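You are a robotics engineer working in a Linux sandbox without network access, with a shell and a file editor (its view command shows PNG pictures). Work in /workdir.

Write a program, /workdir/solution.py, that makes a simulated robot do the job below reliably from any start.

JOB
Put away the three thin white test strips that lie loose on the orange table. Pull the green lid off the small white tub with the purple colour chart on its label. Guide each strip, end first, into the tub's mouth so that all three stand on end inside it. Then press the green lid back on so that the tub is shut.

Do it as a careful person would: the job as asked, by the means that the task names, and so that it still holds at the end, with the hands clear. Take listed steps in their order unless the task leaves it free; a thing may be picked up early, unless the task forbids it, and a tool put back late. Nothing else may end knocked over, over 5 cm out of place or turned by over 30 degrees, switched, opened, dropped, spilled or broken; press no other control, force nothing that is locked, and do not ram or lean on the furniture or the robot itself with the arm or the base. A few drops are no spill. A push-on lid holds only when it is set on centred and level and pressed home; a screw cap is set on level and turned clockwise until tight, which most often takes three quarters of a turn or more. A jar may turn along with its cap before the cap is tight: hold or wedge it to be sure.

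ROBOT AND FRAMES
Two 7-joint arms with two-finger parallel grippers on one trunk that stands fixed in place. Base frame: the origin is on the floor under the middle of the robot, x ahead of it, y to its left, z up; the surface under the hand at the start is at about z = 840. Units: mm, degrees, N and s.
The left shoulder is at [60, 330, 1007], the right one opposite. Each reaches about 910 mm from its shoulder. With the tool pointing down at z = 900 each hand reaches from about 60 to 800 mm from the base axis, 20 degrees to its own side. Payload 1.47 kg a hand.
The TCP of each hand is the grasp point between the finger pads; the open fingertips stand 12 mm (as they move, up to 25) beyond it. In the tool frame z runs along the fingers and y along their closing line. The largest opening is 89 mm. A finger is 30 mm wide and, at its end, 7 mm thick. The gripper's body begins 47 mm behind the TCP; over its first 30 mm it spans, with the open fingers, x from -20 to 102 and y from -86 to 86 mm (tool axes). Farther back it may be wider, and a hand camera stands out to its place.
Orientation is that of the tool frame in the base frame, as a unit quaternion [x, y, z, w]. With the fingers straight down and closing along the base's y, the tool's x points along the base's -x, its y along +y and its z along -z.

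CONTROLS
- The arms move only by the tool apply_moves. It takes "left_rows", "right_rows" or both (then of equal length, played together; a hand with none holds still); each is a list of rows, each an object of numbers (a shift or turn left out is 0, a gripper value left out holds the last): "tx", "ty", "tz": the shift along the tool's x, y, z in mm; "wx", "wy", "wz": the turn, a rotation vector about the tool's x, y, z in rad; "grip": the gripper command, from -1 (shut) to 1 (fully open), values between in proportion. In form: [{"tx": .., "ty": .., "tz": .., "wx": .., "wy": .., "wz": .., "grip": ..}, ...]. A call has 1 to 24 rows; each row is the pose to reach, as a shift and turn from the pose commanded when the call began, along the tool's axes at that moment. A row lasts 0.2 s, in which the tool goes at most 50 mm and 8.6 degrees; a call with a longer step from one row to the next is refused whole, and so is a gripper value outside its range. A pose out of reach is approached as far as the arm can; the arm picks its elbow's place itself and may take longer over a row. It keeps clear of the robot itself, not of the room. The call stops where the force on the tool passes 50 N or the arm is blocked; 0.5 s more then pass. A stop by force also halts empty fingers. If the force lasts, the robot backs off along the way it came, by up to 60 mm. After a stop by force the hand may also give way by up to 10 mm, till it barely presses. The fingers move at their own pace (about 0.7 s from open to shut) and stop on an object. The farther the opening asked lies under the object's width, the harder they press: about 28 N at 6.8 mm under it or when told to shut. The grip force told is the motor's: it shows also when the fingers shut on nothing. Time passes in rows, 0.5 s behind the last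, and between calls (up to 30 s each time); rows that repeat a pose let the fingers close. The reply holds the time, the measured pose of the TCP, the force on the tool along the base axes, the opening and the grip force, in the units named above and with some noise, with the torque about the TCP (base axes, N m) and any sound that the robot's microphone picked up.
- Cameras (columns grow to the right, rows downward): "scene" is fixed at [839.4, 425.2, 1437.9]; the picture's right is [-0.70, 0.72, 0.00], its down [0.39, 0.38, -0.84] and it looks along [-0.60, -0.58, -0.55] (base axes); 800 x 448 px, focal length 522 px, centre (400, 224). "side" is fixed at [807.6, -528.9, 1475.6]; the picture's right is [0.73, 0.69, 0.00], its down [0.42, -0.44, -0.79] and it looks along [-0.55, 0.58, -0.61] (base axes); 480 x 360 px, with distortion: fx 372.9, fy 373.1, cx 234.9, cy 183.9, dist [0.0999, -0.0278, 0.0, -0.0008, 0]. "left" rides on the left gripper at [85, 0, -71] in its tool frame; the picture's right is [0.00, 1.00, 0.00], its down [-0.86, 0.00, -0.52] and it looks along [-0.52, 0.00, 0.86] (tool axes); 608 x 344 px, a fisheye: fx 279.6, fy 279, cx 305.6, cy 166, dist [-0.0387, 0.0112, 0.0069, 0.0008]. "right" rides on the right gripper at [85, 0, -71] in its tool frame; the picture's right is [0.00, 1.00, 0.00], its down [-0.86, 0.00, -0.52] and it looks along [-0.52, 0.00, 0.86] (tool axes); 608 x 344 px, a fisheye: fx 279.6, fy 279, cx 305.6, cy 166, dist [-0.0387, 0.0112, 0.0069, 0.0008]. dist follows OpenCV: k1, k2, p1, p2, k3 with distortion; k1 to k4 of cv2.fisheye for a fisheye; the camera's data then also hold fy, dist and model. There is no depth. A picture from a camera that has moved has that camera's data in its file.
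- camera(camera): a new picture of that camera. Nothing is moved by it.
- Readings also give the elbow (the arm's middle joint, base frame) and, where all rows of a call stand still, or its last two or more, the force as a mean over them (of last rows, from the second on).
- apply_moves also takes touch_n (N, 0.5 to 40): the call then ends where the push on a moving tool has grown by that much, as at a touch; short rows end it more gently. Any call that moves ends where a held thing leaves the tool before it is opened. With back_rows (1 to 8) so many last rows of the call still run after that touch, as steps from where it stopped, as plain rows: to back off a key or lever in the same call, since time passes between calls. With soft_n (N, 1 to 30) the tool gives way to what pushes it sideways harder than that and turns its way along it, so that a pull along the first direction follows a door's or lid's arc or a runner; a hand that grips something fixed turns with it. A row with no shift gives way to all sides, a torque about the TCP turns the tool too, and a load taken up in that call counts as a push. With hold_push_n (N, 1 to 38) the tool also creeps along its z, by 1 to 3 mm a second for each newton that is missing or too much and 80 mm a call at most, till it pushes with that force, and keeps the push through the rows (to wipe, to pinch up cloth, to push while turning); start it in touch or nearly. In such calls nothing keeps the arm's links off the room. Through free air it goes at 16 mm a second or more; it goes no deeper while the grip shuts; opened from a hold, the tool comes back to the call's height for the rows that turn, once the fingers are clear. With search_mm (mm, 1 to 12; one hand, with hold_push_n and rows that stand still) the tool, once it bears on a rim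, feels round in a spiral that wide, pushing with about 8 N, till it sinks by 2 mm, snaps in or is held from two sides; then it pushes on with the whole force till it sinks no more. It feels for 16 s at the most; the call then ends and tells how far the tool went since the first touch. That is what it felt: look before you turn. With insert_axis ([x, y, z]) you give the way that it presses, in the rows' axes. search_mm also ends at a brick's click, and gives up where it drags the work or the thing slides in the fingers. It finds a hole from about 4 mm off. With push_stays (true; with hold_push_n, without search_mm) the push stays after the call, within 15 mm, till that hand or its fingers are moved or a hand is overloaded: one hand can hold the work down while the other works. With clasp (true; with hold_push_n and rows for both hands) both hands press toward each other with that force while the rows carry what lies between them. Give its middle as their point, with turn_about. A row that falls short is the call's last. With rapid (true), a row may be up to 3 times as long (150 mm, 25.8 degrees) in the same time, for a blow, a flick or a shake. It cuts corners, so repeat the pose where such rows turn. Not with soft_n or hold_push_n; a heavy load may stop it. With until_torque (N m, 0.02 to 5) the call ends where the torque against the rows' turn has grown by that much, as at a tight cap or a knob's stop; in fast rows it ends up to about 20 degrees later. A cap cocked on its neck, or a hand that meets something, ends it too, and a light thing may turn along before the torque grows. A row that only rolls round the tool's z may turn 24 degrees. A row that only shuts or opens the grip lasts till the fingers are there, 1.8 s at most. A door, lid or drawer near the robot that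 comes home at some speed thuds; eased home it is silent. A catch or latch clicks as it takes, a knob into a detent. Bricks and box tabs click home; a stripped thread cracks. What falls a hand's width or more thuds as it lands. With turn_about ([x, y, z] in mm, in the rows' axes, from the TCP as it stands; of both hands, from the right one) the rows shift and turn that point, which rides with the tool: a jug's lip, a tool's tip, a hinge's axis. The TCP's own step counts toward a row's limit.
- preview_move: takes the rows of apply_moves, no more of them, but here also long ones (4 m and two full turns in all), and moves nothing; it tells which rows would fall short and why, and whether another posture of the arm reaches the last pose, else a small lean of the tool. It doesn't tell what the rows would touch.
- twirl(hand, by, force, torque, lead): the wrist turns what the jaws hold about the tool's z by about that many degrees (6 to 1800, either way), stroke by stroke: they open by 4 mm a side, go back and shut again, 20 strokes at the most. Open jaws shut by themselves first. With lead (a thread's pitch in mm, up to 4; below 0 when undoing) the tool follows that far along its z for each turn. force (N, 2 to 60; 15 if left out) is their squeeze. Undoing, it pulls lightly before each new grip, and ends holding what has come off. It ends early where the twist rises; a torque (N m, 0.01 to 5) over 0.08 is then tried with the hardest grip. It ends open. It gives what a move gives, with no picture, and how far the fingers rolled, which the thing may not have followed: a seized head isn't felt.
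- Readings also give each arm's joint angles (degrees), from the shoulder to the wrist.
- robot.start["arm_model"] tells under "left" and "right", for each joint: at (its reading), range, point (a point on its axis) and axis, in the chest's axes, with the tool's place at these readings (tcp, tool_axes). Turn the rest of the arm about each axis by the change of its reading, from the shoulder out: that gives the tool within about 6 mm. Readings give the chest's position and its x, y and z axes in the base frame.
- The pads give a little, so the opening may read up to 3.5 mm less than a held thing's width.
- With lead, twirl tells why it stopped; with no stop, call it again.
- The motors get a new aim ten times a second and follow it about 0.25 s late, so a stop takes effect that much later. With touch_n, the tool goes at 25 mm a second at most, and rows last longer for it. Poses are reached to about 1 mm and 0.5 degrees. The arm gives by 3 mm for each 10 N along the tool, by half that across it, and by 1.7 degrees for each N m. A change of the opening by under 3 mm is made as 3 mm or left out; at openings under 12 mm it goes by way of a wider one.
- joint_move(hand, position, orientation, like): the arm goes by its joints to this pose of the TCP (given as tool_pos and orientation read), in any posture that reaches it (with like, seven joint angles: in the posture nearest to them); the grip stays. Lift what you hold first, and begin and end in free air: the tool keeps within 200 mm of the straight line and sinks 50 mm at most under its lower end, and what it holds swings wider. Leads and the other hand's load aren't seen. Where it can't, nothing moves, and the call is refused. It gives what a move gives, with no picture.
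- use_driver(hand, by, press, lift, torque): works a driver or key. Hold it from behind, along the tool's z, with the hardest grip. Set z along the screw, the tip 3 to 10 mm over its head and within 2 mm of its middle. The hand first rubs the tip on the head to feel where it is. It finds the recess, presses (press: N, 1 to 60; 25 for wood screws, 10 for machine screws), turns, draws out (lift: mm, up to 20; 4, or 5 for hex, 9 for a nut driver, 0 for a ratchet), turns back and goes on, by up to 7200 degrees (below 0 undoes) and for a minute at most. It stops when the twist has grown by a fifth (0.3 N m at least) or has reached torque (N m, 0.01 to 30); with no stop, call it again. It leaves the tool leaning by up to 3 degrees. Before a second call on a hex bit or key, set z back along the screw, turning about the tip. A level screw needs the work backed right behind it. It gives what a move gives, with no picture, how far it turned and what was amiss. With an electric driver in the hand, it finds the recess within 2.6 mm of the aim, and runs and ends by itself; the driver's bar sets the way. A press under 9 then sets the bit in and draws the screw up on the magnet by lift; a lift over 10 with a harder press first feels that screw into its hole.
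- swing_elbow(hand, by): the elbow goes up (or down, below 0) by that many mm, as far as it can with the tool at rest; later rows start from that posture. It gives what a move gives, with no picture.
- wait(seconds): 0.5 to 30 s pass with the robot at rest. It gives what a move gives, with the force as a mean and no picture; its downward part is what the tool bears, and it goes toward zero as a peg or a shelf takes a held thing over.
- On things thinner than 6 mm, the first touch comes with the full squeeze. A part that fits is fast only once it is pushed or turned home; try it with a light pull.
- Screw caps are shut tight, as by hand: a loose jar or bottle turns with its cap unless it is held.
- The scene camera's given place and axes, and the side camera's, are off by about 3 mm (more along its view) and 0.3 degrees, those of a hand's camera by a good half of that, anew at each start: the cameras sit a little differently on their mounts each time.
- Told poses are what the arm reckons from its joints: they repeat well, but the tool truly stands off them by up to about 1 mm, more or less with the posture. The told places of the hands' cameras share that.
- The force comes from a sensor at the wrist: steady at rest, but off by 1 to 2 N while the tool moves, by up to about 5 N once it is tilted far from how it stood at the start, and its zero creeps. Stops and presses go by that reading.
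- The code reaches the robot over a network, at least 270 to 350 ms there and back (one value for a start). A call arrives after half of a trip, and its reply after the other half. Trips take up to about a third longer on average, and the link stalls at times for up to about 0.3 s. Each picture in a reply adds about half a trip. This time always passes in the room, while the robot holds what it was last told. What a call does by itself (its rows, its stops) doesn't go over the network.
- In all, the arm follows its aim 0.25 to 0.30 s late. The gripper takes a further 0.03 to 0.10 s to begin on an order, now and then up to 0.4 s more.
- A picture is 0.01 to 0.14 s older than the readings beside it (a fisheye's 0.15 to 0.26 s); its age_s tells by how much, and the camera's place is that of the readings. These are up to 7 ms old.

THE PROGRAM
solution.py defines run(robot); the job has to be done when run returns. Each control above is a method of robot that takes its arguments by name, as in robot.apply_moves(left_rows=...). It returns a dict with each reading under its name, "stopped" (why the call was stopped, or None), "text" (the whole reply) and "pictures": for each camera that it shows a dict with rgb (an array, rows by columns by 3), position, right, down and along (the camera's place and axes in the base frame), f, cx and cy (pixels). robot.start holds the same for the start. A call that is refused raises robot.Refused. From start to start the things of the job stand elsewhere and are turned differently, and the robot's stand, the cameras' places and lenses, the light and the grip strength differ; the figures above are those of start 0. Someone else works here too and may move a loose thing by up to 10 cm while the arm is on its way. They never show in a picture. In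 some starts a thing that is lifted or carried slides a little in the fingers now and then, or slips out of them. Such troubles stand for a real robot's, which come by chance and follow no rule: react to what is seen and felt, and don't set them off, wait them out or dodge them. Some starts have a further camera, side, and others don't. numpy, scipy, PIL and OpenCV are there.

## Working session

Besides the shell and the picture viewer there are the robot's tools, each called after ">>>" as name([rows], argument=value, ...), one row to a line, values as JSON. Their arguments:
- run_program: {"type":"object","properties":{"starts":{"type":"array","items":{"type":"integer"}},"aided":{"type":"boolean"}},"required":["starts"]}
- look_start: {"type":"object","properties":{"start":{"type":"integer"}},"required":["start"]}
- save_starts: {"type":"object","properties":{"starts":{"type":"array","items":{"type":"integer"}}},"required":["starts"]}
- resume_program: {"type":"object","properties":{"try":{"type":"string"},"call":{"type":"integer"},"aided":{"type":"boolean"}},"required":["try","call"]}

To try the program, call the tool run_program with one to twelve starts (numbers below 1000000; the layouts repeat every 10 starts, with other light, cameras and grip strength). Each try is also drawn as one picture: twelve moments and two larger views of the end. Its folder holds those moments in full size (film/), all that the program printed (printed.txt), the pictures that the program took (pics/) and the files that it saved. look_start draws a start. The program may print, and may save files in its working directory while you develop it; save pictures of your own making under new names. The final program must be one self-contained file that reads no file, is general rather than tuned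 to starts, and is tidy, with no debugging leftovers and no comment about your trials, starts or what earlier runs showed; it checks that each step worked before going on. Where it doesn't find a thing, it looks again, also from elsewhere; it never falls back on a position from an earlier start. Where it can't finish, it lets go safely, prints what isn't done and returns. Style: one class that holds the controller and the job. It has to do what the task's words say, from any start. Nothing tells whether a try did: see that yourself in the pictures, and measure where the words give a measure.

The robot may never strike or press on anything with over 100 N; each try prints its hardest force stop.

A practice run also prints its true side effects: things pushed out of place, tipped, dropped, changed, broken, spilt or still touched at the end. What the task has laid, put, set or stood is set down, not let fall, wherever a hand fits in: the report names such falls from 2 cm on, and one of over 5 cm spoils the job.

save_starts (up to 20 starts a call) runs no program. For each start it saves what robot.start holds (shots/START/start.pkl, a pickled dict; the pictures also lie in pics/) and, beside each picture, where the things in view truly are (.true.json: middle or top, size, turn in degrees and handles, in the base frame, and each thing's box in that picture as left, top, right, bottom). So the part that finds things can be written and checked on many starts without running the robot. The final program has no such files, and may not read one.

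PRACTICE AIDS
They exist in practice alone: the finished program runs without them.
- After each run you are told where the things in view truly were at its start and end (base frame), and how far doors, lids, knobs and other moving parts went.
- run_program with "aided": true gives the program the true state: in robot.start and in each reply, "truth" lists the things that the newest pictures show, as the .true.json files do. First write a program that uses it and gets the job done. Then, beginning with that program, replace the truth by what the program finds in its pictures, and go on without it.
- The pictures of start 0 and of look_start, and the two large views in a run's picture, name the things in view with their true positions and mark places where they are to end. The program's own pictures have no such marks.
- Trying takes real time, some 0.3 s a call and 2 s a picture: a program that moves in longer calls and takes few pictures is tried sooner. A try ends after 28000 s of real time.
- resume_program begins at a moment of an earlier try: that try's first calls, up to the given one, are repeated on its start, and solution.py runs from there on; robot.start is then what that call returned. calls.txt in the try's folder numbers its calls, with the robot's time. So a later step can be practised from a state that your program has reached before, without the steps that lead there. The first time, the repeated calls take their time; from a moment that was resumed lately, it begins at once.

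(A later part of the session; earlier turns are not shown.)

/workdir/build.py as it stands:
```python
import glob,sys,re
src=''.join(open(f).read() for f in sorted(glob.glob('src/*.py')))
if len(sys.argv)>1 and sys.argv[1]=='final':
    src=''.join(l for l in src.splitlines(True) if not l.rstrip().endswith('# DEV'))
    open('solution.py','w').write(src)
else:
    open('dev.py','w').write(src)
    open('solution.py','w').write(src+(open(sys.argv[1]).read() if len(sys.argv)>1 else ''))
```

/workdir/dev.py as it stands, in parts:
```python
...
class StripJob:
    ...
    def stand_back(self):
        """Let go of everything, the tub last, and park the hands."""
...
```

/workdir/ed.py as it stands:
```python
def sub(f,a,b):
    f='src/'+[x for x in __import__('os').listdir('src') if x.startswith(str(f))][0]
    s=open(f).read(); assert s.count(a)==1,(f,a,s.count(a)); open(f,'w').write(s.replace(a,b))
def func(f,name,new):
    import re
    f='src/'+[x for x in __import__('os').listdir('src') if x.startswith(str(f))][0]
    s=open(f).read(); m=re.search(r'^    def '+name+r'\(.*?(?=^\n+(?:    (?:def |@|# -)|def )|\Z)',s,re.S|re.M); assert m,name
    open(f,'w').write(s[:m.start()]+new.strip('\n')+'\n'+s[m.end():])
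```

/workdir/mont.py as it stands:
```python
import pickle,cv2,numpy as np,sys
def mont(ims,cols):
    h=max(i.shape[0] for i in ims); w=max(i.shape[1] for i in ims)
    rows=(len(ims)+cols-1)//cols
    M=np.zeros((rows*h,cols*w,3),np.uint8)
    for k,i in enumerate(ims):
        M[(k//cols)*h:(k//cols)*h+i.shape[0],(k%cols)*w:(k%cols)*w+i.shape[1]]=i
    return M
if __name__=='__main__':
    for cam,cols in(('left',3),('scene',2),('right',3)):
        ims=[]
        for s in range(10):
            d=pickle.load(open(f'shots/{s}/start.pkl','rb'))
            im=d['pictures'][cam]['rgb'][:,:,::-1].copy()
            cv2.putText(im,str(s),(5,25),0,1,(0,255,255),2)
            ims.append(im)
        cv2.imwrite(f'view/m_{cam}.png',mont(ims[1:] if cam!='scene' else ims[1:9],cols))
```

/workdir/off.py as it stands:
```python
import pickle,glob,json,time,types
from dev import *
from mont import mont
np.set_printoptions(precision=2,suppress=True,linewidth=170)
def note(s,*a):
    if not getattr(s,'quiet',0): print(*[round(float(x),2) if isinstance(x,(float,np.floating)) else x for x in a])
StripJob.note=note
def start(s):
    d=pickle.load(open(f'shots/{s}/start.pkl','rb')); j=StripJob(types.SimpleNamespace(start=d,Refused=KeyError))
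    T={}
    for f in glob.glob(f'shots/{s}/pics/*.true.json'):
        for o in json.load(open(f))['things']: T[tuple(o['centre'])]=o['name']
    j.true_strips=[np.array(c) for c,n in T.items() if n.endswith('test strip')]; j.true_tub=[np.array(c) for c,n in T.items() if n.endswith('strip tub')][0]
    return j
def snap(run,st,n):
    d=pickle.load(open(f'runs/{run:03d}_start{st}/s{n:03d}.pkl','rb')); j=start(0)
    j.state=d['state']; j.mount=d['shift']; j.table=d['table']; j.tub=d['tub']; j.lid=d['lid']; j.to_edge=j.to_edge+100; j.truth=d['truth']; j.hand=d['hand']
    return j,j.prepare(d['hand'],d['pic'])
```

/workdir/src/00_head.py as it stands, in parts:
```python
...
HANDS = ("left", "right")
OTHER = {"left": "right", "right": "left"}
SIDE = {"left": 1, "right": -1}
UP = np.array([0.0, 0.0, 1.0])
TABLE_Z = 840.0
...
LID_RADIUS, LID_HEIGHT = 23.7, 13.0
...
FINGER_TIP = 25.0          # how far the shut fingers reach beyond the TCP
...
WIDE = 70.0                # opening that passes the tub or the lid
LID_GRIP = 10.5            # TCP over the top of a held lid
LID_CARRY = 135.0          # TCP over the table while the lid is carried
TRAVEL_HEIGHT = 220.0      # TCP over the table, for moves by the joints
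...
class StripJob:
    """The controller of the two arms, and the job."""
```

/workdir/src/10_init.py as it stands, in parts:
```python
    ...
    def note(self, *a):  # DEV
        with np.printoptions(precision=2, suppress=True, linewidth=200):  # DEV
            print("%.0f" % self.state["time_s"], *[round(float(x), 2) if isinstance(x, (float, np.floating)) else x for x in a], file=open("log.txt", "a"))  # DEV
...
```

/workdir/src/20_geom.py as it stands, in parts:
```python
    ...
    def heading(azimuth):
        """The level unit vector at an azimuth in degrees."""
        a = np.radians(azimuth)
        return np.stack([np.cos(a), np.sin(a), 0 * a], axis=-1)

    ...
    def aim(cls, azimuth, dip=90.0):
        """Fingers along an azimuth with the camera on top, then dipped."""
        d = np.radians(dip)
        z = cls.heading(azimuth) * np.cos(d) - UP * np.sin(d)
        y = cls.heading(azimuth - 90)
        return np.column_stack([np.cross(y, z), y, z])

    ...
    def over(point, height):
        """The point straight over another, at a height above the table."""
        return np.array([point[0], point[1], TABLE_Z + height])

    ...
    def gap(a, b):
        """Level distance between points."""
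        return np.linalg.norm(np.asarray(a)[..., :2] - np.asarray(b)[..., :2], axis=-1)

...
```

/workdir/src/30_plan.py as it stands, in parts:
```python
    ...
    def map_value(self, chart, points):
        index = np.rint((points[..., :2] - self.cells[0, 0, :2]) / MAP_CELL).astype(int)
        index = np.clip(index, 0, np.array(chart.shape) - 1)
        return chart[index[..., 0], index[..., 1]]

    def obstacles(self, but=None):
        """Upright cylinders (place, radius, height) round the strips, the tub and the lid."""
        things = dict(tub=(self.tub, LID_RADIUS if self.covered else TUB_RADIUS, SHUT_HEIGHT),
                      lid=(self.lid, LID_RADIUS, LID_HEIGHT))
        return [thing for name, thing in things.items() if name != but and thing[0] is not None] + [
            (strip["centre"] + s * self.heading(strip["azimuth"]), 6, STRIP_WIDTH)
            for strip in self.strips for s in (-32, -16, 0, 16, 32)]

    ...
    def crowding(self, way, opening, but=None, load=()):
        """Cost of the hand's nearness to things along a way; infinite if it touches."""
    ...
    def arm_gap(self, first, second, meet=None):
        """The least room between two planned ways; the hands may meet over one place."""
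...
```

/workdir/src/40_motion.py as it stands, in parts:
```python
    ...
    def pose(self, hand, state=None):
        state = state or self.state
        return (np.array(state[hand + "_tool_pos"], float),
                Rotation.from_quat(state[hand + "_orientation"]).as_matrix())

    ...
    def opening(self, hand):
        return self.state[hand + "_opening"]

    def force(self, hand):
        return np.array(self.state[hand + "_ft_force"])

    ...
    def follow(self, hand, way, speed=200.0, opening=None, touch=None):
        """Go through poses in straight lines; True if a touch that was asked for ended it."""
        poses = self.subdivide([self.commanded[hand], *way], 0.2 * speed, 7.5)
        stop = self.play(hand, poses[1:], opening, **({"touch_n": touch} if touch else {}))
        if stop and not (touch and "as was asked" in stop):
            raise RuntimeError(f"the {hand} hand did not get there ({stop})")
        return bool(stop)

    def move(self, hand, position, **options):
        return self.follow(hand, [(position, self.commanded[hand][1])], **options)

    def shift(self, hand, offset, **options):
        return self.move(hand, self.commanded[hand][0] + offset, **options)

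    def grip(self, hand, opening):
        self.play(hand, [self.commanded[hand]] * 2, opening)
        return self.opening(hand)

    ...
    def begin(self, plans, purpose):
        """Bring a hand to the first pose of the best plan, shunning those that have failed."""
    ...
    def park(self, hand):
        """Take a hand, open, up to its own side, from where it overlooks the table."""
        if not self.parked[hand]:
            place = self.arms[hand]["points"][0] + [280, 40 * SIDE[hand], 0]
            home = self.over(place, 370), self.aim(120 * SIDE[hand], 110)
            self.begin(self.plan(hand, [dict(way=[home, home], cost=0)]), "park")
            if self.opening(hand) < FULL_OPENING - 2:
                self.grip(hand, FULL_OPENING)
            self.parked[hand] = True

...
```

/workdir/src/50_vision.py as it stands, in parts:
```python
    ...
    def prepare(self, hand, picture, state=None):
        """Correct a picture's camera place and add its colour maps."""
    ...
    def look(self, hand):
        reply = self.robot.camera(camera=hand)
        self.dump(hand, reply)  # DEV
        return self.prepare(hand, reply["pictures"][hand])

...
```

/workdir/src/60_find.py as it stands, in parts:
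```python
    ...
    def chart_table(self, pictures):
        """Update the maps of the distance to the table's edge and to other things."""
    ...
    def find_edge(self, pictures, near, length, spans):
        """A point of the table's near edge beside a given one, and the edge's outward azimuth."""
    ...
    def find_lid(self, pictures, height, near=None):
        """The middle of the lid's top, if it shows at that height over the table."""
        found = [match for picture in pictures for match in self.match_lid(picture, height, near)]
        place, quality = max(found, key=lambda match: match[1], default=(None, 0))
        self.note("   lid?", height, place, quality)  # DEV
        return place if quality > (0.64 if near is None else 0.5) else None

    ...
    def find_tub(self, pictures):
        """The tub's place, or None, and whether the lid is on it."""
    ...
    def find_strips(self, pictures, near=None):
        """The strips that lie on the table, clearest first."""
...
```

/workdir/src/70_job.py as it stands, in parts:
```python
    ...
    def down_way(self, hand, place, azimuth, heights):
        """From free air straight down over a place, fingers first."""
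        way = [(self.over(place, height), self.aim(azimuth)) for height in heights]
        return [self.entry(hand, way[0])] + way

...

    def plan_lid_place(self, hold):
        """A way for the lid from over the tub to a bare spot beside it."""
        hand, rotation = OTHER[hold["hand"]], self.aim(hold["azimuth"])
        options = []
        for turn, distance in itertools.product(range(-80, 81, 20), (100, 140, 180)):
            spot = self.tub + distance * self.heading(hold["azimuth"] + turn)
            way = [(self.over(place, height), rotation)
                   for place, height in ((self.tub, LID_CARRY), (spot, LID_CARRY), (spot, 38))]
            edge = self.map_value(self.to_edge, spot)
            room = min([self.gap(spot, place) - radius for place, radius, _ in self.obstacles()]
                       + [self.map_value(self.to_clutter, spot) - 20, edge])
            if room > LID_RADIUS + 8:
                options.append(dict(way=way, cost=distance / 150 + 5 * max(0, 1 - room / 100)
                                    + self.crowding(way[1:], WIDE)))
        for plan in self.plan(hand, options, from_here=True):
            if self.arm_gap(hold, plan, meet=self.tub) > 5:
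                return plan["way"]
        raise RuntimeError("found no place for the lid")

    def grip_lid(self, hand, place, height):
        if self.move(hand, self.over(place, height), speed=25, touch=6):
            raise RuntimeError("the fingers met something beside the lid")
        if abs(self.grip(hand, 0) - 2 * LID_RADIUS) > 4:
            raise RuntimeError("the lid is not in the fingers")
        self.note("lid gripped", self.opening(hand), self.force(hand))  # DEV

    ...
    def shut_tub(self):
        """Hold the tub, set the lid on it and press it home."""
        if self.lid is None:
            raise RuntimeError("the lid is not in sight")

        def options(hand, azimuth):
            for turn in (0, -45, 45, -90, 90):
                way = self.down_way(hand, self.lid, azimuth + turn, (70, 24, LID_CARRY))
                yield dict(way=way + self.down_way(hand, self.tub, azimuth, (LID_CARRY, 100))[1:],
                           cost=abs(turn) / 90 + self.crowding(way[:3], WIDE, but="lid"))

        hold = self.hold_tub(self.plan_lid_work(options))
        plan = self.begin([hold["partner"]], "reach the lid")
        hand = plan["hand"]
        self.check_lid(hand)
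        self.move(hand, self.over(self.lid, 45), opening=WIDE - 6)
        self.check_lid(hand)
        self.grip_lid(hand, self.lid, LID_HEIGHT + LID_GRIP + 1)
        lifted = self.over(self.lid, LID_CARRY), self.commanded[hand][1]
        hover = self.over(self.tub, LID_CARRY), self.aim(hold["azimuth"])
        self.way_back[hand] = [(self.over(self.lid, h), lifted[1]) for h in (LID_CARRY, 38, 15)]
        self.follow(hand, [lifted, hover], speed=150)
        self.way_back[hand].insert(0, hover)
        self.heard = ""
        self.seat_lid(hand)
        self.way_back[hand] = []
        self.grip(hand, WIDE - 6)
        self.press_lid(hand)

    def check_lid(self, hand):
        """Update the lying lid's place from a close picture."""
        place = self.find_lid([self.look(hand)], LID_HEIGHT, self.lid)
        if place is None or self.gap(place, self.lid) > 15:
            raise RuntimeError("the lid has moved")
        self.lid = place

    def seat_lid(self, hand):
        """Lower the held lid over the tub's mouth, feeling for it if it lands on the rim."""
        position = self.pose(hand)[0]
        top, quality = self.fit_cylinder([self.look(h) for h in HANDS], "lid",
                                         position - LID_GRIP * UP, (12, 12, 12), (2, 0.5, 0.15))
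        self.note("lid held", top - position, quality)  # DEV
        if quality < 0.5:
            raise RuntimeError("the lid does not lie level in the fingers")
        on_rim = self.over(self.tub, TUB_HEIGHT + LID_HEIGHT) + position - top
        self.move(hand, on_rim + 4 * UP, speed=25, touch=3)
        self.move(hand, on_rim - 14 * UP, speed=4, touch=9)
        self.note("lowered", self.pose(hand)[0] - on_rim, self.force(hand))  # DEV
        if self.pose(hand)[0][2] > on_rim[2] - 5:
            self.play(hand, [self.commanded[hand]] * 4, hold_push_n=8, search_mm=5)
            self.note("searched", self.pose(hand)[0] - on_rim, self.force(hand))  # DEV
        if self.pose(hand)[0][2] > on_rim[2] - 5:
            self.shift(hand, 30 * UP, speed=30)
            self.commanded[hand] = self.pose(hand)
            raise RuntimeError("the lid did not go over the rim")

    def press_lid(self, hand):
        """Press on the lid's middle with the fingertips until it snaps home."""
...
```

View /workdir/runs/031_start52/film.png

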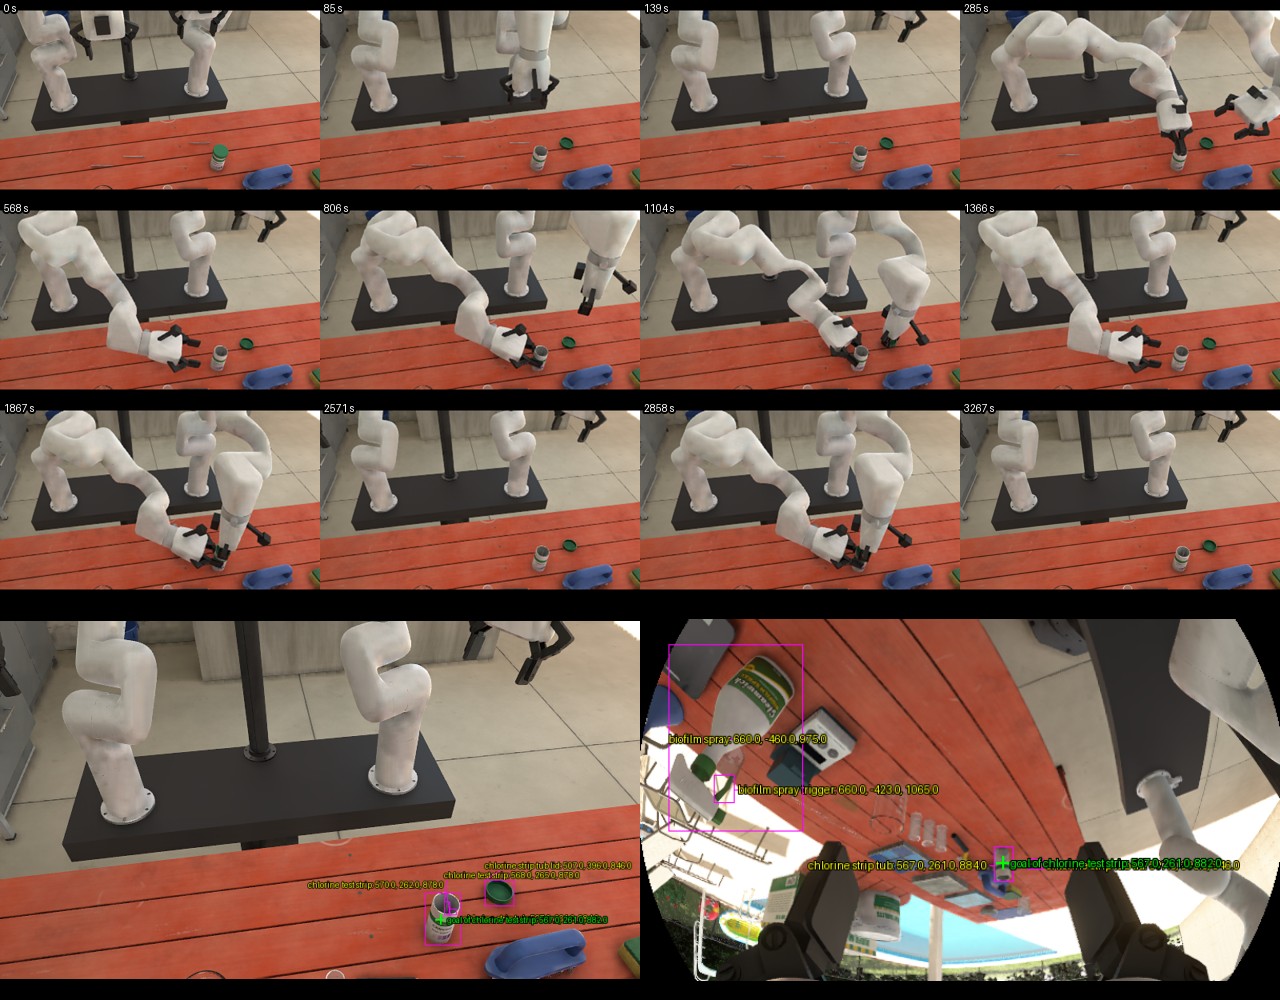

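```bash
cd /workdir && for s in 50 59; do echo == $s; grep -vE "begin park|pic [0-9]+ (left|right)$|lid\?|   strip \[" runs/031_start$s/log.txt | grep -E -B9 -A3 "SETBACK" | cut -c1-260;  grep -E "camera|survey" runs/031_start$s/log.txt; done; grep -E "swing (odd|refused)" runs/031_start52/log.txt | head -3 | cut -c1-300
```

```text
== 50
112 begin take a strip left 3.1 {'azimuth': 0} [  23.  -10.   34.  151. -103.   51.  144.]
123 table at [470.8 163.  864.8]
136 begin get a view right 1.15 {'bearing': -80, 'elevation': 45} [   2.    2.    0.  127.   69.   83. -130.]
137    mouth? 20 [432.7   51.15 928.  ] 0.96
137    held? 2.3 2.6 0.39
143    foot 0.01 0.4
148    reply left {'heard': 'thud'} [ 422.7   50.9 1029.9] [-0.6, 1.0, -4.1]
150 swing refused left [ 340.17  369.79 1210.  ] it found no way there; nothing moved
157 swing refused left [ 340.17  369.79 1210.  ] it found no way there; nothing moved
157 SETBACK found no way to park
163    mouth? 12 [432.55  48.8  928.  ] 0.93
163 survey [432.55  48.8  928.  ] False [431.65 225.65 853.  ] 2 1
170 begin get a view left 0.07 {'bearing': 169, 'elevation': 73} [ 66.  21.  -2. 102. -52.  43.  88.]
--
226    reply right {'heard': 'thud'} [ 423.3   50.4 1029.2] [1.2, -1.4, -0.5]
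232    mouth? 12 [432.55  48.45 928.  ] 0.94
232 survey [432.55  48.45 928.  ] False [431.15 225.65 853.  ] 1 2
238 begin get a view left 0.06 {'bearing': -9, 'elevation': 73} [49. 23. -0. 84. -6. 66. 42.]
249 begin take a strip right 2.43 {'azimuth': 0} [ 39.   7.  28. 135. -98.  64. 139.]
259 table at [ 477.2 -159.1  864.6]
273 begin get a view left 1.15 {'bearing': 80, 'elevation': 45} [ -13.    4.    0.  124.   61.   94. -133.]
274    mouth? 20 [433.55  50.45 928.  ] 0.95
274    held? 2.3 2.6 0.47
280 SETBACK the strip did not go into the tub
295 set down right [ 477.7 -158.7  866.6]
303    mouth? 12 [424.2   48.15 928.  ] 0.97
303 survey [424.2   48.15 928.  ] False [432.   225.15 853.  ] 1 2
309 begin get a view left 0.06 {'bearing': -9, 'elevation': 73} [48. 23. -0. 85. -5. 66. 41.]
321 begin take a strip left 2.87 {'azimuth': 0} [  56.   -9.    4.  152. -103.   57.  142.]
332 table at [492.5 -78.2 864.9]
344 begin get a view right 2.52 {'bearing': -100, 'elevation': 45} [   8.  -24.   -0.  154.   85.   64. -126.]
346    mouth? 20 [423.55  51.3  928.  ] 0.95
346    held? 3.0 4.5 0.34
352    foot 0.23 0.4
352 SETBACK the tub has moved
367 set down left [492.5 -78.5 866.5]
375    mouth? 12 [416.4   49.15 928.  ] 0.95
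384 begin get a view left 1.0 {'bearing': 182, 'elevation': 65} [  43.  -13.    0.  114.   -0.   79. -135.]
11 camera left [ 85.    0.3 -68.2] 0.42
11 camera right [ 83.3   1.7 -66.7] 0.35
11 survey [430.7   54.15 931.  ] True None 3 0
89 survey [433.05  47.85 928.  ] False [431.35 225.65 853.  ] 3 0
163 survey [432.55  48.8  928.  ] False [431.65 225.65 853.  ] 2 1
232 survey [432.55  48.45 928.  ] False [431.15 225.65 853.  ] 1 2
303 survey [424.2   48.15 928.  ] False [432.   225.15 853.  ] 1 2
385 survey [417.4  50.5 928. ] False [431.2 226.  853. ] 1 2
463 survey [416.55  49.05 928.  ] False [431.35 225.5  853.  ] 0 3
540 survey [416.3   54.85 931.  ] True None 0 3
== 59
217    reply right {'heard': 'thud'} [ 484.6   89.4 1029.9] [0.4, -0.3, 0.2]
223    mouth? 12 [493.6  93.2 928. ] 0.96
223 survey [493.6  93.2 928. ] False [477.95 274.15 853.  ] 1 2
229 begin get a view right 0.08 {'bearing': -10, 'elevation': 73} [ 24. -16.  -0. 131.  -5.  58.  36.]
239 begin take a strip right 3.29 {'azimuth': 0} [  33.   19.   31.  121. -104.   65.  134.]
248 table at [ 446.7 -217.9  865. ]
262 begin get a view left 1.9 {'bearing': 80, 'elevation': 45} [ -16.   16.    0.  108.   58.   98. -132.]
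263    mouth? 20 [494.45  89.85 928.  ] 0.98
263    held? 3.7 3.4 0.49
269 SETBACK the strip did not go into the tub
283 set down right [ 446.6 -217.7  866.8]
291    mouth? 12 [484.95  92.2  928.  ] 0.99
291 survey [484.95  92.2  928.  ] False [477.7  273.85 853.  ] 1 2
12 camera left [ 83.2  -1.9 -69.9] 0.39
12 camera right [ 82.9  -1.2 -67.4] 0.39
12 survey [491.   96.5 931. ] True None 3 0
88 survey [494.8   91.95 928.  ] False [478.15 273.85 853.  ] 3 0
157 survey [494.95  92.35 928.  ] False [478.35 273.85 853.  ] 2 1
223 survey [493.6  93.2 928. ] False [477.95 274.15 853.  ] 1 2
291 survey [484.95  92.2  928.  ] False [477.7  273.85 853.  ] 1 2
355 survey [476.95  90.2  928.  ] False [478.5 274.  853. ] 0 3
430 survey [473.5   93.15 931.  ] True None 0 3
765 swing refused right [ 476.04  148.81 1060.  ] it found no way there; nothing moved
2296 swing refused right [ 339.9 -369.9 1210. ] it found no way there; nothing moved
```

```bash
cd /workdir && cat > t17.py <<'EOF'
from off import *
import re
rows=[]
for f in sorted(glob.glob('runs/0[23]*/log.txt')):
    if f[5:8] not in '024 025 026 028 030': continue
    run,st=map(int,re.findall(r'\d+',f)); L=open(f).read().split('\n'); k=0
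    for i,l in enumerate(L):
        if ' foot ' not in l: continue
        k+=1; n=int(L[i-1].split()[2])
        a,b=[pickle.load(open(f'runs/{run:03d}_start{st}/s{m:03d}.pkl','rb')) for m in (n-1,n)]
        h=OTHER[b['hand']]; R=Rotation.from_quat(b['state'][h+'_orientation']).as_matrix(); p=np.array(b['state'][h+'_tool_pos'])
        u=R[:,2]*[1,1,0]; u/=np.linalg.norm(u); v=R[:,1]
        T=lambda d:[o for o in d['truth'] if o['name'].endswith('tub')][0]
        t0,t1=np.array(T(a)['centre']),np.array(T(b)['centre'])
        c=p+R@[-15,0,25]-t0
        S=[(round((np.array(o['centre'])-t1)@u),round((np.array(o['centre'])-t1)@v),int(o['centre'][2]),int(o['tilt'])) for o in b['truth'] if o['name'].endswith('strip') and o['centre'][2]>860]
        held=[x for x in L[:i] if 'held?' in x][-1].split()[2:4]
        rows.append((run,st,k,round((t1-t0)@u,1),round((t1-t0)@v,1),T(b)['tilt'],round(c@u,1),round(c@v,1),l.split()[2],held,S))
print(len(rows))
for r in rows:
    if abs(r[3])+abs(r[4])>2.5: print(*r)
print()
for r in rows[-9:]: print(*r)
print([o for o in b['truth'] if 'chlorine' in o['name']][:2])
EOF
python3 t17.py; grep -n "pic" runs/031_start50/log.txt | grep -E ":(346|352) "
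```

```text
161
25 16 3 -0.6 -3.1 0 9.2 -0.8 0.05 ['-1.6', '0.3'] [(-2, -3, 879, 167), (2, 3, 899, 160), (-2, 6, 879, 31)]
26 18 3 -5.2 3.0 2 11.0 0.8 0.12 ['0.9', '3.1'] [(-6, -2, 879, 15), (6, 6, 881, 175), (7, -2, 898, 159)]
26 24 3 -4.0 3.0 0 9.0 2.1 0.12 ['0.8', '1.9'] [(1, 2, 878, 144), (4, 0, 897, 20), (-10, -3, 881, 21)]
30 49 2 -6.0 1.0 2 9.8 -0.1 0.16 ['3.0', '3.0'] [(-2, 3, 879, 13), (6, -1, 898, 20)]

30 47 1 0.0 0.0 0 9.1 0.4 0.01 ['3.0', '1.5'] [(0, 1, 897, 20)]
30 47 2 0.0 0.0 0 9.3 2.7 0.02 ['3.0', '2.3'] [(0, 1, 880, 23), (0, 3, 898, 20)]
30 47 3 0.0 0.0 0 9.2 1.8 0.01 ['2.6', '4.5'] [(5, -1, 878, 34), (0, 2, 897, 161), (1, 1, 879, 30)]
30 48 1 0.0 0.0 0 7.9 0.3 0.01 ['2.6', '6.8'] [(2, 0, 894, 17)]
30 48 2 0.0 0.0 0 9.5 -0.2 0.01 ['3.4', '3.0'] [(-4, 2, 881, 17), (0, 0, 898, 20)]
30 48 3 0.0 0.0 0 8.1 -0.5 0.02 ['2.2', '3.4'] [(-6, -1, 881, 15), (-2, 4, 880, 28), (-1, 0, 898, 160)]
30 49 1 0.0 0.0 0 8.6 -0.9 0.01 ['0.7', '0.4'] [(-2, -1, 898, 20)]
30 49 2 -6.0 1.0 2 9.8 -0.1 0.16 ['3.0', '3.0'] [(-2, 3, 879, 13), (6, -1, 898, 20)]
30 49 3 0.0 0.0 0 10.5 -1.1 0.02 ['3.0', '3.4'] [(-1, 4, 878, 15), (1, -1, 898, 20), (-1, -7, 881, 20)]
[{'name': 'chlorine strip tub', 'centre': [487.0, 90.0, 884.0], 'size': [42.0, 42.0, 88.0], 'yaw': 81.0, 'tilt': 0, 'foot_top_z': [840.0, 928.0]}, {'name': 'chlorine test strip', 'centre': [486.0, 86.0, 878.0], 'size': [5.0, 13.0, 74.0], 'yaw': -84.0, 'tilt': 15, 'foot_top_z': [841.0, 916.0]}]
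142:346   pic 31 right
145:352   pic 32 right
```

```bash
cd /workdir && cat > e3.py <<'EOF'
from ed import *
sub('40','''            home = self.over(place, 370), self.aim(120 * SIDE[hand], 110)
            self.begin(self.plan(hand, [dict(way=[home, home], cost=0)]), "park")
''','''            homes = [dict(way=[(self.over(place, height), self.aim(120 * SIDE[hand], 110))] * 2,
                          cost=height) for height in (370, 385, 400)]
            self.begin(self.plan(hand, homes), "park")
''')
func('70','plan_lid_place','''
    def lid_spots(self, bearings):
        """Bare spots round the tub where the lid may lie, each with a cost."""
        for bearing, distance in itertools.product(bearings, (100, 140, 180)):
            spot = self.tub + distance * self.heading(bearing)
            room = min([self.gap(spot, place) - radius for place, radius, _ in self.obstacles("lid")]
                       + [self.map_value(self.to_clutter, spot) - 20,
                          self.map_value(self.to_edge, spot)])
            if room > LID_RADIUS + 8:
                yield spot, distance / 150 + 5 * max(0, 1 - room / 100)

    def plan_lid_place(self, hold):
        """A way for the lid from over the tub to a bare spot beside it."""
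        hand, rotation = OTHER[hold["hand"]], self.aim(hold["azimuth"])
        options = []
        for spot, cost in self.lid_spots(hold["azimuth"] + np.arange(-80, 81, 20)):
            way = [(self.over(place, height), rotation)
                   for place, height in ((self.tub, LID_CARRY), (spot, LID_CARRY), (spot, 38))]
            options.append(dict(way=way, cost=cost + self.crowding(way[1:], WIDE)))
        for plan in self.plan(hand, options, from_here=True):
            if self.arm_gap(hold, plan, meet=self.tub) > 5:
                return plan["way"]
        raise RuntimeError("found no place for the lid")
''')
sub('70','''        self.check_lid(hand)
        self.move(hand, self.over(self.lid, 45), opening=WIDE - 6)
        self.check_lid(hand)
        self.grip_lid(hand, self.lid, LID_HEIGHT + LID_GRIP + 1)
        lifted = self.over(self.lid, LID_CARRY), self.commanded[hand][1]
        hover = self.over(self.tub, LID_CARRY), self.aim(hold["azimuth"])
        self.way_back[hand] = [(self.over(self.lid, h), lifted[1]) for h in (LID_CARRY, 38, 15)]
        self.follow(hand, [lifted, hover], speed=150)
''','''        if self.lid_is_upturned(hand):
            self.stand_back()
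            return self.turn_lid()
        self.lift_lid(hand)
        hover = self.over(self.tub, LID_CARRY), self.aim(hold["azimuth"])
        self.follow(hand, [hover], speed=150)
''')
sub('70','''        self.grip(hand, WIDE - 6)
        self.press_lid(hand)
''','''        self.grip(hand, WIDE - 6)
        return self.press_lid(hand)
''')
sub('70','''    def seat_lid(self, hand):''','''    def lid_is_upturned(self, hand):
        """Feel with the shut fingers whether the lying lid is hollow on top."""
        self.check_lid(hand)
        self.move(hand, self.over(self.lid, LID_HEIGHT + FINGER_TIP + 6), speed=120, opening=0)
        self.shift(hand, -12 * UP, speed=2.5, touch=3)
        height = self.pose(hand)[0][2] - FINGER_TIP - TABLE_Z
        self.note("lid felt", height, self.force(hand))  # DEV
        self.shift(hand, 25 * UP)
        return height < LID_HEIGHT - 4

    def lift_lid(self, hand):
        """Take the lying lid by its sides and lift it."""
        self.grip(hand, WIDE - 6)
        self.check_lid(hand)
        self.move(hand, self.over(self.lid, 45))
        self.check_lid(hand)
        self.grip_lid(hand, self.lid, LID_HEIGHT + LID_GRIP + 1)
        self.way_back[hand] = [(self.over(self.lid, height), self.commanded[hand][1])
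                               for height in (LID_CARRY, 38, 15)]
        self.follow(hand, self.way_back[hand][:1], speed=150)

    def plan_handover(self):
        """Plans for one hand to hold out the lid, each with the other's plan to lay it down."""
        middle = np.mean([self.arms[hand]["points"][0] for hand in HANDS], axis=0)
        spots = sorted(self.lid_spots(range(0, 360, 30)), key=lambda spot: spot[1])[:10]
        pairs = []
        for giver, ahead, roll in itertools.product(HANDS, (380, 450), (-45, 45)):
            best = []
            for hand, places in ((giver, [(self.lid, 0)]), (OTHER[giver], spots)):
                rotation = (self.aim(-90 * SIDE[hand], 0)
                            @ Rotation.from_euler("z", roll, degrees=True).as_matrix())
                meeting = [(self.over(middle + [ahead, 0, 0], TRAVEL_HEIGHT) - back * rotation[:, 2],
                            rotation) for back in (90, LID_GRIP + LID_HEIGHT / 2)]
                options = []
                for (place, cost), azimuth in itertools.product(places, range(0, 360, 30)):
                    down = self.down_way(hand, place, azimuth, (LID_CARRY, 38))
                    options.append(dict(way=down + (meeting + down[:2])[::-1] if hand == giver
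                                        else meeting + down,
                                        cost=cost + self.crowding(down[1:], WIDE, but="lid")))
                best += self.plan(hand, options)[:1]
            if len(best) == 2:
                pairs.append(dict(best[0], partner=best[1], cost=best[0]["cost"] + best[1]["cost"]))
        return pairs

    def turn_lid(self):
        """Pass the upturned lid from one hand to the other, which lays it down right way up."""
        plan = self.begin(self.plan_handover(), "turn the lid over")
        giver, taker, way = plan["hand"], plan["partner"]["hand"], plan["partner"]["way"]
        self.lift_lid(giver)
        self.follow(giver, plan["way"][-3:-1], speed=150)
        self.way_back[giver].insert(0, plan["way"][0])
        self.begin([plan["partner"]], "take the lid over")
        self.move(taker, way[1][0] - 30 * way[1][1][:, 2], opening=WIDE)
        self.look(taker)  # DEV
        passed = (not self.follow(taker, way[1:2], speed=25, touch=6)
                  and abs(self.grip(taker, 0) - 2 * LID_RADIUS) < 4)
        self.note("passed", passed, self.opening(taker), self.force(taker), self.force(giver))  # DEV
        self.look(taker)  # DEV
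        empty = giver if passed else taker
        self.way_back[taker] = way[2:] + [(self.over(way[-1][0], 15), way[-1][1])]
        self.way_back[empty] = []
        self.grip(empty, WIDE)
        self.shift(empty, -70 * self.commanded[empty][1][:, 2])
        self.stand_back()

    def seat_lid(self, hand):''')
EOF
grep -q "def turn_lid" src/70_job.py || python3 e3.py; python3 build.py; ls *.py; grep -l "def run" *.py | grep -v -e dev -e solution | tail -1 | xargs cat; grep -nE " (36[0-9]|37[0-9])\.[0-9] " runs/031_start52/calls.txt | cut -c1-120; head -3 runs/031_start52/calls.txt | cut -c1-160
```

```text
build.py
dev.py
e.py
e1.py
e2.py
e3.py
ed.py
exp1.py
exp2.py
exp3.py
exp4.py
exp5.py
exp6.py
exp7.py
lib.py
mont.py
off.py
solution.py
t.py
t10.py
t11.py
t12.py
t13.py
t14.py
t15.py
t16.py
t17.py
t2.py
t3.py
t4.py
t5.py
t6.py
t7.py
t8.py
t9.py
vw.py
x1.py
x2.py
x3.py
xbase.py

def truth(j, cam="scene", what="strip"):
    r = j.robot.camera(camera=cam)
    return [(o["centre"], o["yaw"], o["tilt"]) for o in r["truth"] if o["name"].endswith(what)]
def run(robot):
    np.set_printoptions(precision=1,suppress=True)
    j = StripJob(robot); h = "right"; j.to_edge=j.to_edge+100
    def st():
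        t=[t for t in truth(j,"left") if t[0][1] < 150] or [t for t in truth(j) if t[0][1] < 150]; t=t[0]; return np.array(t[0]),(t[1]+90)%180
    S,az=st()
    way=j.down_way(h,S,az-90,(40,29))
    j.begin(j.plan(h,[dict(way=way,cost=0)]),"x")
    for f,op,dip in ((7,0,90),(7,24,90),(4,24,90),(7,0,70),(4,0,70),(7,0,-70)):
      for d in ((-100,0),(0,-100),(100,0),(0,100)):
        S,az=st(); R=j.aim(az-90); tip=np.array([0,0,25.])
        if dip==70: R=j.aim(az,70); tip=np.array([-15,0,25.])
        if dip==-70: R=R@Rotation.from_euler("x",20,degrees=True).as_matrix(); tip=np.array([0,6,25.])
        P=j.over(S,0)-R@tip
        j.follow(h,[(P+15*UP,R)],opening=op); j.move(h,P+3*UP,speed=30)
        j.shift(h,-11*UP,speed=2.5,touch=2.5)
        first=j.commanded[h]; last=(first[0]+[*d,0],R)
        stop=j.play(h,[first]*4+j.between(first,last,np.linspace(0,1,20)),hold_push_n=f,touch_n=20)
        s,a=st(); print(f,op,dip,d,"z",round(first[0][2]-P[2],1),j.force(h),"slip",(s-j.pose(h)[0]-R@tip)[:2],round(a-az),stop)
        j.shift(h,20*UP,speed=40); j.commanded[h]=j.pose(h)
        if not 370<s[0]<560 or not -200<s[1]<90: return
160:160 361.2 s apply_moves
161:161 362.8 s apply_moves
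162:162 366.1 s joint_move
163:163 368.0 s apply_moves
164:164 368.3 s camera
165:165 368.9 s camera
166:166 376.6 s joint_move
167:167 377.1 s camera
168:168 379.8 s apply_moves
1 5.6 s joint_move
2 11.4 s joint_move
3 11.7 s camera
```

```bash
cd /workdir && cat > x4.py <<'EOF'


def run(robot):
    j = StripJob(robot)
    j.mount = dict(left=np.array([82.5, 1.8, -68.4]), right=np.array([82., -0.5, -64.8]))
    j.parked = dict(left=True, right=True)
    P = [j.look(h) for h in HANDS]
    j.edge, j.outward = j.find_edge(P, j.over((350, 0), 0), 900, (200, 200)); j.chart_table(P)
    j.tub = np.array([566., 253, 928]); j.inside = 3; j.shut = j.covered = False
    globals()["MOST_STEPS"] = 4
    j.run()
EOF
python3 build.py x4.py
```

```text
(no output)
```

>>> resume_program(try="031_start52", call=163, aided=true)

```text
start 52: the program ran to its end; ended at 629 s after 117 calls; force stops 0; side effects: none; picture: runs/032_start52/film.png
truly, at the start (base frame, mm): chlorine strip tub middle [562.0, 255.0, 884.0], turned 66.0 degrees; chlorine test strip middle [464.0, 223.0, 842.0], turned -10.0 degrees; chlorine test strip middle [484.0, -17.0, 842.0], turned 170.0 degrees; chlorine test strip middle [504.0, -127.0, 842.0], turned -10.0 degrees; chlorine strip tub lid middle [562.0, 255.0, 924.0], turned 66.0 degrees; lab beaker middle [660.0, -110.0, 887.0], turned -90.0 degrees; sample cell middle [662.0, 32.0, 872.0], turned -90.0 degrees; sample cell middle [650.0, 70.0, 872.0], turned -90.0 degrees; sample cell middle [674.0, -6.0, 872.0], turned -90.0 degrees
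truly, at the end (base frame, mm): chlorine strip tub middle [564.0, 256.0, 884.0], turned 67.0 degrees; chlorine test strip middle [567.0, 253.0, 878.0], turned 125.0 degrees; chlorine test strip middle [570.0, 257.0, 880.0], turned -75.0 degrees; chlorine test strip middle [564.0, 258.0, 878.0], turned 59.0 degrees; biofilm spray trigger middle [660.0, -423.0, 1065.0], turned to -0.0 degrees (shut 0.0, open 20.0); chlorine strip tub lid middle [494.0, 390.0, 846.0], turned -70.0 degrees; biofilm spray middle [660.0, -460.0, 975.0], turned -90.0 degrees
truly, parts that move: biofilm spray trigger turns from 0 (shut) to 20 (open) degrees: -0 at the start, -0 to -0 on the way, -0 at the end; power key slides from 0 (shut) to 2 (open) mm: -0 at the start, -0 to -0 on the way, -0 at the end; zero key slides from 0 (shut) to 2 (open) mm: -0 at the start, -0 to -0 on the way, -0 at the end; read key slides from 0 (shut) to 2 (open) mm: -0 at the start, -0 to -0 on the way, -0 at the end; meter hood turns from 0 (shut) to 105 (open) degrees: -0 at the start, -0 to -0 on the way, -0 at the end
Setback: found no way to turn the lid over.
Setback: found no way to turn the lid over.
Setback: found no way to turn the lid over.
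Setback: found no way to turn the lid over.
Not done: the lid is not pressed home.
```

```bash
cd /workdir && grep -E "felt|refused" runs/032_start52/log.txt | cut -c1-150; cat > t4.py <<'EOF'
from off import *
def scene(run,st,n):
    j,p=snap(run,st,n); _,q=snap(run,st,n+1); j.quiet=1; j0=start(st%20); j.arms=j0.arms
    P=[j0.prepare(h,j0.robot.start['pictures'][h]) for h in HANDS]+[p,q]
    j.edge,j.outward=j.find_edge(P,j.over((350,0),0),900,(200,200)); j.chart_table(P)
    j.tub,j.covered=j.find_tub([p,q]); j.lid=None if j.covered else j.find_lid([p,q],13); j.chart_table([])
    j.strips=j.find_strips([p,q]); j.quiet=0; return j
EOF
cat > t18.py <<'EOF'
from t4 import *
j=scene(32,52,0); print(j.tub,j.lid)
middle = np.mean([j.arms[hand]["points"][0] for hand in HANDS], axis=0)
for hand in HANDS:
  for ahead in (380,450):
    for roll in (-135,-90,-45,0,45,90,135,180):
        R=j.aim(-90*SIDE[hand],0)@Rotation.from_euler('z',roll,degrees=True).as_matrix()
        m=[(j.over(middle+[ahead,0,0],220)-b*R[:,2],R) for b in (90,17)]
        a=j.plan(hand,[dict(way=m,cost=0)])
        place=j.lid if hand=='left' else np.array([480,130,850])
        b=j.plan(hand,[dict(way=m+j.down_way(hand,place,az,(135,38)),cost=0,az=az) for az in range(0,360,30)])
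        c=j.plan(hand,[dict(way=(m+j.down_way(hand,place,az,(135,38)))[::-1],cost=0,az=az) for az in range(0,360,30)])
        print(hand,ahead,roll,[(round(p['cost'],1),np.degrees(p['track'][-1]).round()) for p in a],[(p['az'],round(float(p['cost']),1)) for p in b[:2]],[(p['az'],round(float(p['cost']),1)) for p in c[:2]])
EOF
python3 t18.py | sed 's/np.float64//; s/array//'
```

```text
399 lid felt 6.9 [-0.2 -0.1  0.8]
456 lid felt 6.7 [-0.2 -0.1  0.5]
528 lid felt 7.3 [-0.4 -0.1  0.6]
607 lid felt 7.5 [-0.5 -0.5  0.5]
None NoneTraceback (most recent call last):
  File "/workdir/t18.py", line 11, in <module>
    b=j.plan(hand,[dict(way=m+j.down_way(hand,place,az,(135,38)),cost=0,az=az) for az in range(0,360,30)])
                              ~~~~~~~~~~^^^^^^^^^^^^^^^^^^^^^^^^
  File "/workdir/dev.py", line 848, in down_way
    way = [(self.over(place, height), self.aim(azimuth)) for height in heights]
            ~~~~~~~~~^^^^^^^^^^^^^^^
  File "/workdir/dev.py", line 123, in over
    return np.array([point[0], point[1], TABLE_Z + height])
                     ~~~~~^^^
TypeError: 'NoneType' object is not subscriptable
```

```bash
cd /workdir && grep -B8 -m2 " survey" runs/032_start52/log.txt | grep pic | tail -2 | cut -c1-30; sed -i 's/j=scene(32,52,0)/j=scene(32,52,6)/' t18.py; python3 t18.py | sed 's/np.float64//; s/array//'
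```

```text
420   pic 8 left ['strip', [56
420   pic 9 right
[561.8 254.5 928. ] [495.85 388.2  853.  ]
left 380 -135 [((0.1), ([  4.,  -3.,   7., 138.,  98.,  82.,  -1.]))] [(60, 1.0), (30, 1.0)] [(60, 1.0), (30, 1.0)]
left 380 -90 [((0.1), ([ -1.,  -3.,  12., 138.,  98.,  83., -46.]))] [(30, 0.9), (0, 1.0)] [(30, 1.0), (0, 1.0)]
left 380 -45 [((0.1), ([ -2.,  -3.,  13., 138.,  99.,  83., -91.]))] [(330, 1.0), (300, 1.0)] [(270, 1.0), (330, 1.0)]
left 380 0 [((0.1), ([  -5.,   -3.,   16.,  138.,   99.,   83., -136.]))] [(300, 0.9), (270, 1.0)] [(270, 1.0), (240, 1.0)]
left 380 45 [] [] []
left 380 90 [((0.1), ([ -0.,  -3.,  12., 138.,  98.,  83., 134.]))] [(150, 1.0)] [(150, 1.0)]
left 380 135 [((0.1), ([  5.,  -3.,   6., 138.,  98.,  82.,  89.]))] [(150, 1.0), (120, 1.0)] [(150, 1.0), (120, 1.0)]
left 380 180 [((0.1), ([ -1.,  -3.,  13., 138.,  98.,  83.,  44.]))] [(120, 0.9), (90, 1.0)] [(120, 1.0), (90, 1.0)]
left 450 -135 [((0.1), ([  5.,   9.,   5., 124.,  96.,  82.,   2.]))] [(60, 0.9), (30, 0.9)] [(0, 0.9), (30, 0.9)]
left 450 -90 [((0.1), ([  5.,   9.,   5., 124.,  96.,  82., -43.]))] [(30, 0.9), (0, 0.9)] [(0, 0.9), (330, 0.9)]
left 450 -45 [((0.1), ([  2.,   9.,   8., 124.,  96.,  82., -88.]))] [(330, 0.9), (300, 0.9)] [(270, 0.9), (300, 0.9)]
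left 450 0 [((0.1), ([   5.,    9.,    5.,  124.,   96.,   82., -133.]))] [(300, 0.9), (270, 0.9)] [(240, 0.9), (270, 0.9)]
left 450 45 [] [] []
left 450 90 [((0.1), ([  5.,   9.,   5., 124.,  96.,  82., 137.]))] [(120, 0.9), (150, 1.0)] [(120, 0.9), (150, 1.0)]
left 450 135 [((0.1), ([  5.,   9.,   5., 124.,  96.,  82.,  92.]))] [(150, 0.9), (120, 0.9)] [(90, 0.9), (120, 0.9)]
left 450 180 [((0.1), ([  5.,   9.,   5., 124.,  96.,  82.,  47.]))] [(120, 0.9), (90, 0.9)] [(60, 0.9), (90, 0.9)]
right 380 -135 [((44.5), ([  5.,  -3.,   6., 138.,  98.,  82.,  89.]))] [(0, 45.4), (330, 45.4)] [(270, 14.9), (300, 14.9)]
right 380 -90 [((44.5), ([  5.,  -3.,   6., 138.,  98.,  82., 134.]))] [(330, 45.4), (300, 45.4)] [(270, 14.9), (300, 14.9)]
right 380 -45 [] [] []
right 380 0 [((44.5), ([   5.,   -3.,    6.,  138.,   98.,   82., -136.]))] [(180, 45.4), (150, 45.4)] [(180, 14.9), (120, 16.2)]
right 380 45 [((44.5), ([  5.,  -3.,   6., 138.,  98.,  82., -91.]))] [(180, 45.4), (150, 45.4)] [(180, 14.9), (90, 16.2)]
right 380 90 [((44.5), ([  5.,  -3.,   6., 138.,  98.,  82., -46.]))] [(150, 45.4), (120, 45.4)] [(30, 14.9), (60, 16.2)]
right 380 135 [((44.5), ([  5.,  -3.,   6., 138.,  98.,  82.,  -1.]))] [(90, 45.4), (60, 45.4)] [(0, 14.9), (30, 14.9)]
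right 380 180 [((44.5), ([  5.,  -3.,   6., 138.,  98.,  82.,  44.]))] [(60, 45.4), (30, 45.4)] [(300, 14.9), (330, 14.9)]
right 450 -135 [((58.5), ([  5.,   9.,   5., 124.,  96.,  82.,  92.]))] [(0, 59.4), (330, 59.4)] [(330, 14.9), (0, 14.9)]
right 450 -90 [((58.5), ([  5.,   9.,   5., 124.,  96.,  82., 137.]))] [(330, 59.3), (300, 59.4)] [(300, 14.9), (270, 14.9)]
right 450 -45 [] [] []
right 450 0 [((58.5), ([   5.,    9.,    5.,  124.,   96.,   82., -133.]))] [(180, 59.4), (150, 59.4)] [(180, 14.9), (150, 16.1)]
right 450 45 [((58.5), ([  5.,   9.,   5., 124.,  96.,  82., -88.]))] [(180, 59.4), (150, 59.4)] [(180, 14.9), (150, 16.1)]
right 450 90 [((58.5), ([  5.,   9.,   5., 124.,  96.,  82., -43.]))] [(150, 59.3), (120, 59.4)] [(30, 14.9), (120, 16.1)]
right 450 135 [((58.5), ([  5.,   9.,   5., 124.,  96.,  82.,   2.]))] [(90, 59.4), (60, 59.4)] [(30, 14.9), (0, 14.9)]
right 450 180 [((58.5), ([  5.,   9.,   5., 124.,  96.,  82.,  47.]))] [(60, 59.3), (30, 59.4)] [(30, 14.9), (0, 14.9)]
```

```bash
cd /workdir && cat > e4.py <<'EOF'
from ed import *
func('70','plan_handover','''
    def plan_passing(self, hand, places, giving):
        """Plans between places on the table and the spot where the hands meet, fingers crosswise."""
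        middle = np.mean([self.arms[h]["points"][0] for h in HANDS], axis=0)
        meeting = self.over(middle + [420, 0, 0], TRAVEL_HEIGHT)
        options = []
        for roll in [0] if giving else [-90, 90]:
            rotation = (self.aim(-90 * SIDE[hand], 0)
                        @ Rotation.from_euler("z", roll, degrees=True).as_matrix())
            ready, there = ((meeting - back * rotation[:, 2], rotation)
                            for back in (90, LID_GRIP + LID_HEIGHT / 2))
            for (place, cost), azimuth in itertools.product(places, range(0, 360, 30)):
                down = self.down_way(hand, place, azimuth, (LID_CARRY, 38))
                options.append(dict(way=down + [down[0], there] if giving else [ready, there] + down,
                                    cost=cost + self.crowding(down[1:], WIDE, but="lid")))
        return self.plan(hand, options)
''')
sub('70','''        plan = self.begin(self.plan_handover(), "turn the lid over")
        giver, taker, way = plan["hand"], plan["partner"]["hand"], plan["partner"]["way"]
        self.lift_lid(giver)
        self.follow(giver, plan["way"][-3:-1], speed=150)
        self.way_back[giver].insert(0, plan["way"][0])
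        self.begin([plan["partner"]], "take the lid over")
''','''        plans = [plan for hand in HANDS for plan in self.plan_passing(hand, [(self.lid, 0)], True)]
        plan = self.begin(plans, "turn the lid over")
        giver, taker = plan["hand"], OTHER[plan["hand"]]
        self.lift_lid(giver)
        self.follow(giver, plan["way"][-2:], speed=150)
        self.way_back[giver].insert(0, plan["way"][0])
        spots = sorted(self.lid_spots(range(0, 360, 30)), key=lambda spot: spot[1])
        way = self.begin(self.plan_passing(taker, spots[:10], False), "take the lid over")["way"]
''')
sub('70','LID_HEIGHT - 4','LID_HEIGHT - 3')
EOF
grep -q "def plan_passing" src/70_job.py || python3 e4.py; python3 build.py x4.py; cat > t18.py <<'EOF'
from t4 import *
j=scene(32,52,8); print(j.tub,j.lid)
for h in HANDS:
    t=time.time()
    print(h,[round(float(p['cost']),1) for p in j.plan_passing(h,[(j.lid,0)],True)])
    spots = sorted(j.lid_spots(range(0, 360, 30)), key=lambda spot: spot[1])
    print([(round(float(p['cost']),1),p['way'][-1][0]) for p in j.plan_passing(h,spots[:10],False)[:2]],time.time()-t)
EOF
python3 t18.py
```

```text
[565.95 254.3  928.  ] [492.85 389.3  853.  ]
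left [1.1, 1.1, 1.2, 1.3, 2.2]
[(1.9, array([444.71, 184.3 , 878.  ])), (1.9, array([444.71, 184.3 , 878.  ]))] 1.560624361038208
right []
[(1.9, array([495.95, 133.06, 878.  ])), (1.9, array([495.95, 133.06, 878.  ]))] 1.7041847705841064
```

>>> resume_program(try="031_start52", call=163, aided=true)

```text
start 52: the program ran to its end; ended at 540 s after 69 calls; force stops 0; side effects: none; picture: runs/033_start52/film.png
truly, at the start (base frame, mm): chlorine strip tub middle [562.0, 255.0, 884.0], turned 66.0 degrees; chlorine test strip middle [464.0, 223.0, 842.0], turned -10.0 degrees; chlorine test strip middle [484.0, -17.0, 842.0], turned 170.0 degrees; chlorine test strip middle [504.0, -127.0, 842.0], turned -10.0 degrees; chlorine strip tub lid middle [562.0, 255.0, 924.0], turned 66.0 degrees; lab beaker middle [660.0, -110.0, 887.0], turned -90.0 degrees; sample cell middle [662.0, 32.0, 872.0], turned -90.0 degrees; sample cell middle [650.0, 70.0, 872.0], turned -90.0 degrees; sample cell middle [674.0, -6.0, 872.0], turned -90.0 degrees
truly, at the end (base frame, mm): chlorine strip tub middle [563.0, 256.0, 884.0], turned 66.0 degrees; chlorine test strip middle [564.0, 253.0, 878.0], turned 127.0 degrees; chlorine test strip middle [570.0, 256.0, 880.0], turned -77.0 degrees; chlorine test strip middle [564.0, 258.0, 878.0], turned 61.0 degrees; biofilm spray trigger middle [660.0, -423.0, 1065.0], turned to -0.0 degrees (shut 0.0, open 20.0); biofilm spray middle [660.0, -460.0, 975.0], turned -90.0 degrees
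truly, parts that move: biofilm spray trigger turns from 0 (shut) to 20 (open) degrees: -0 at the start, -0 to -0 on the way, -0 at the end; power key slides from 0 (shut) to 2 (open) mm: -0 at the start, -0 to -0 on the way, -0 at the end; zero key slides from 0 (shut) to 2 (open) mm: -0 at the start, -0 to -0 on the way, -0 at the end; read key slides from 0 (shut) to 2 (open) mm: -0 at the start, -0 to -0 on the way, -0 at the end
Setback: something slipped from the left hand.
Setback: found no way to hold the tub.
Setback: found no way to hold the tub.
Setback: found no way to hold the tub.
Not done: the lid is not pressed home.
```

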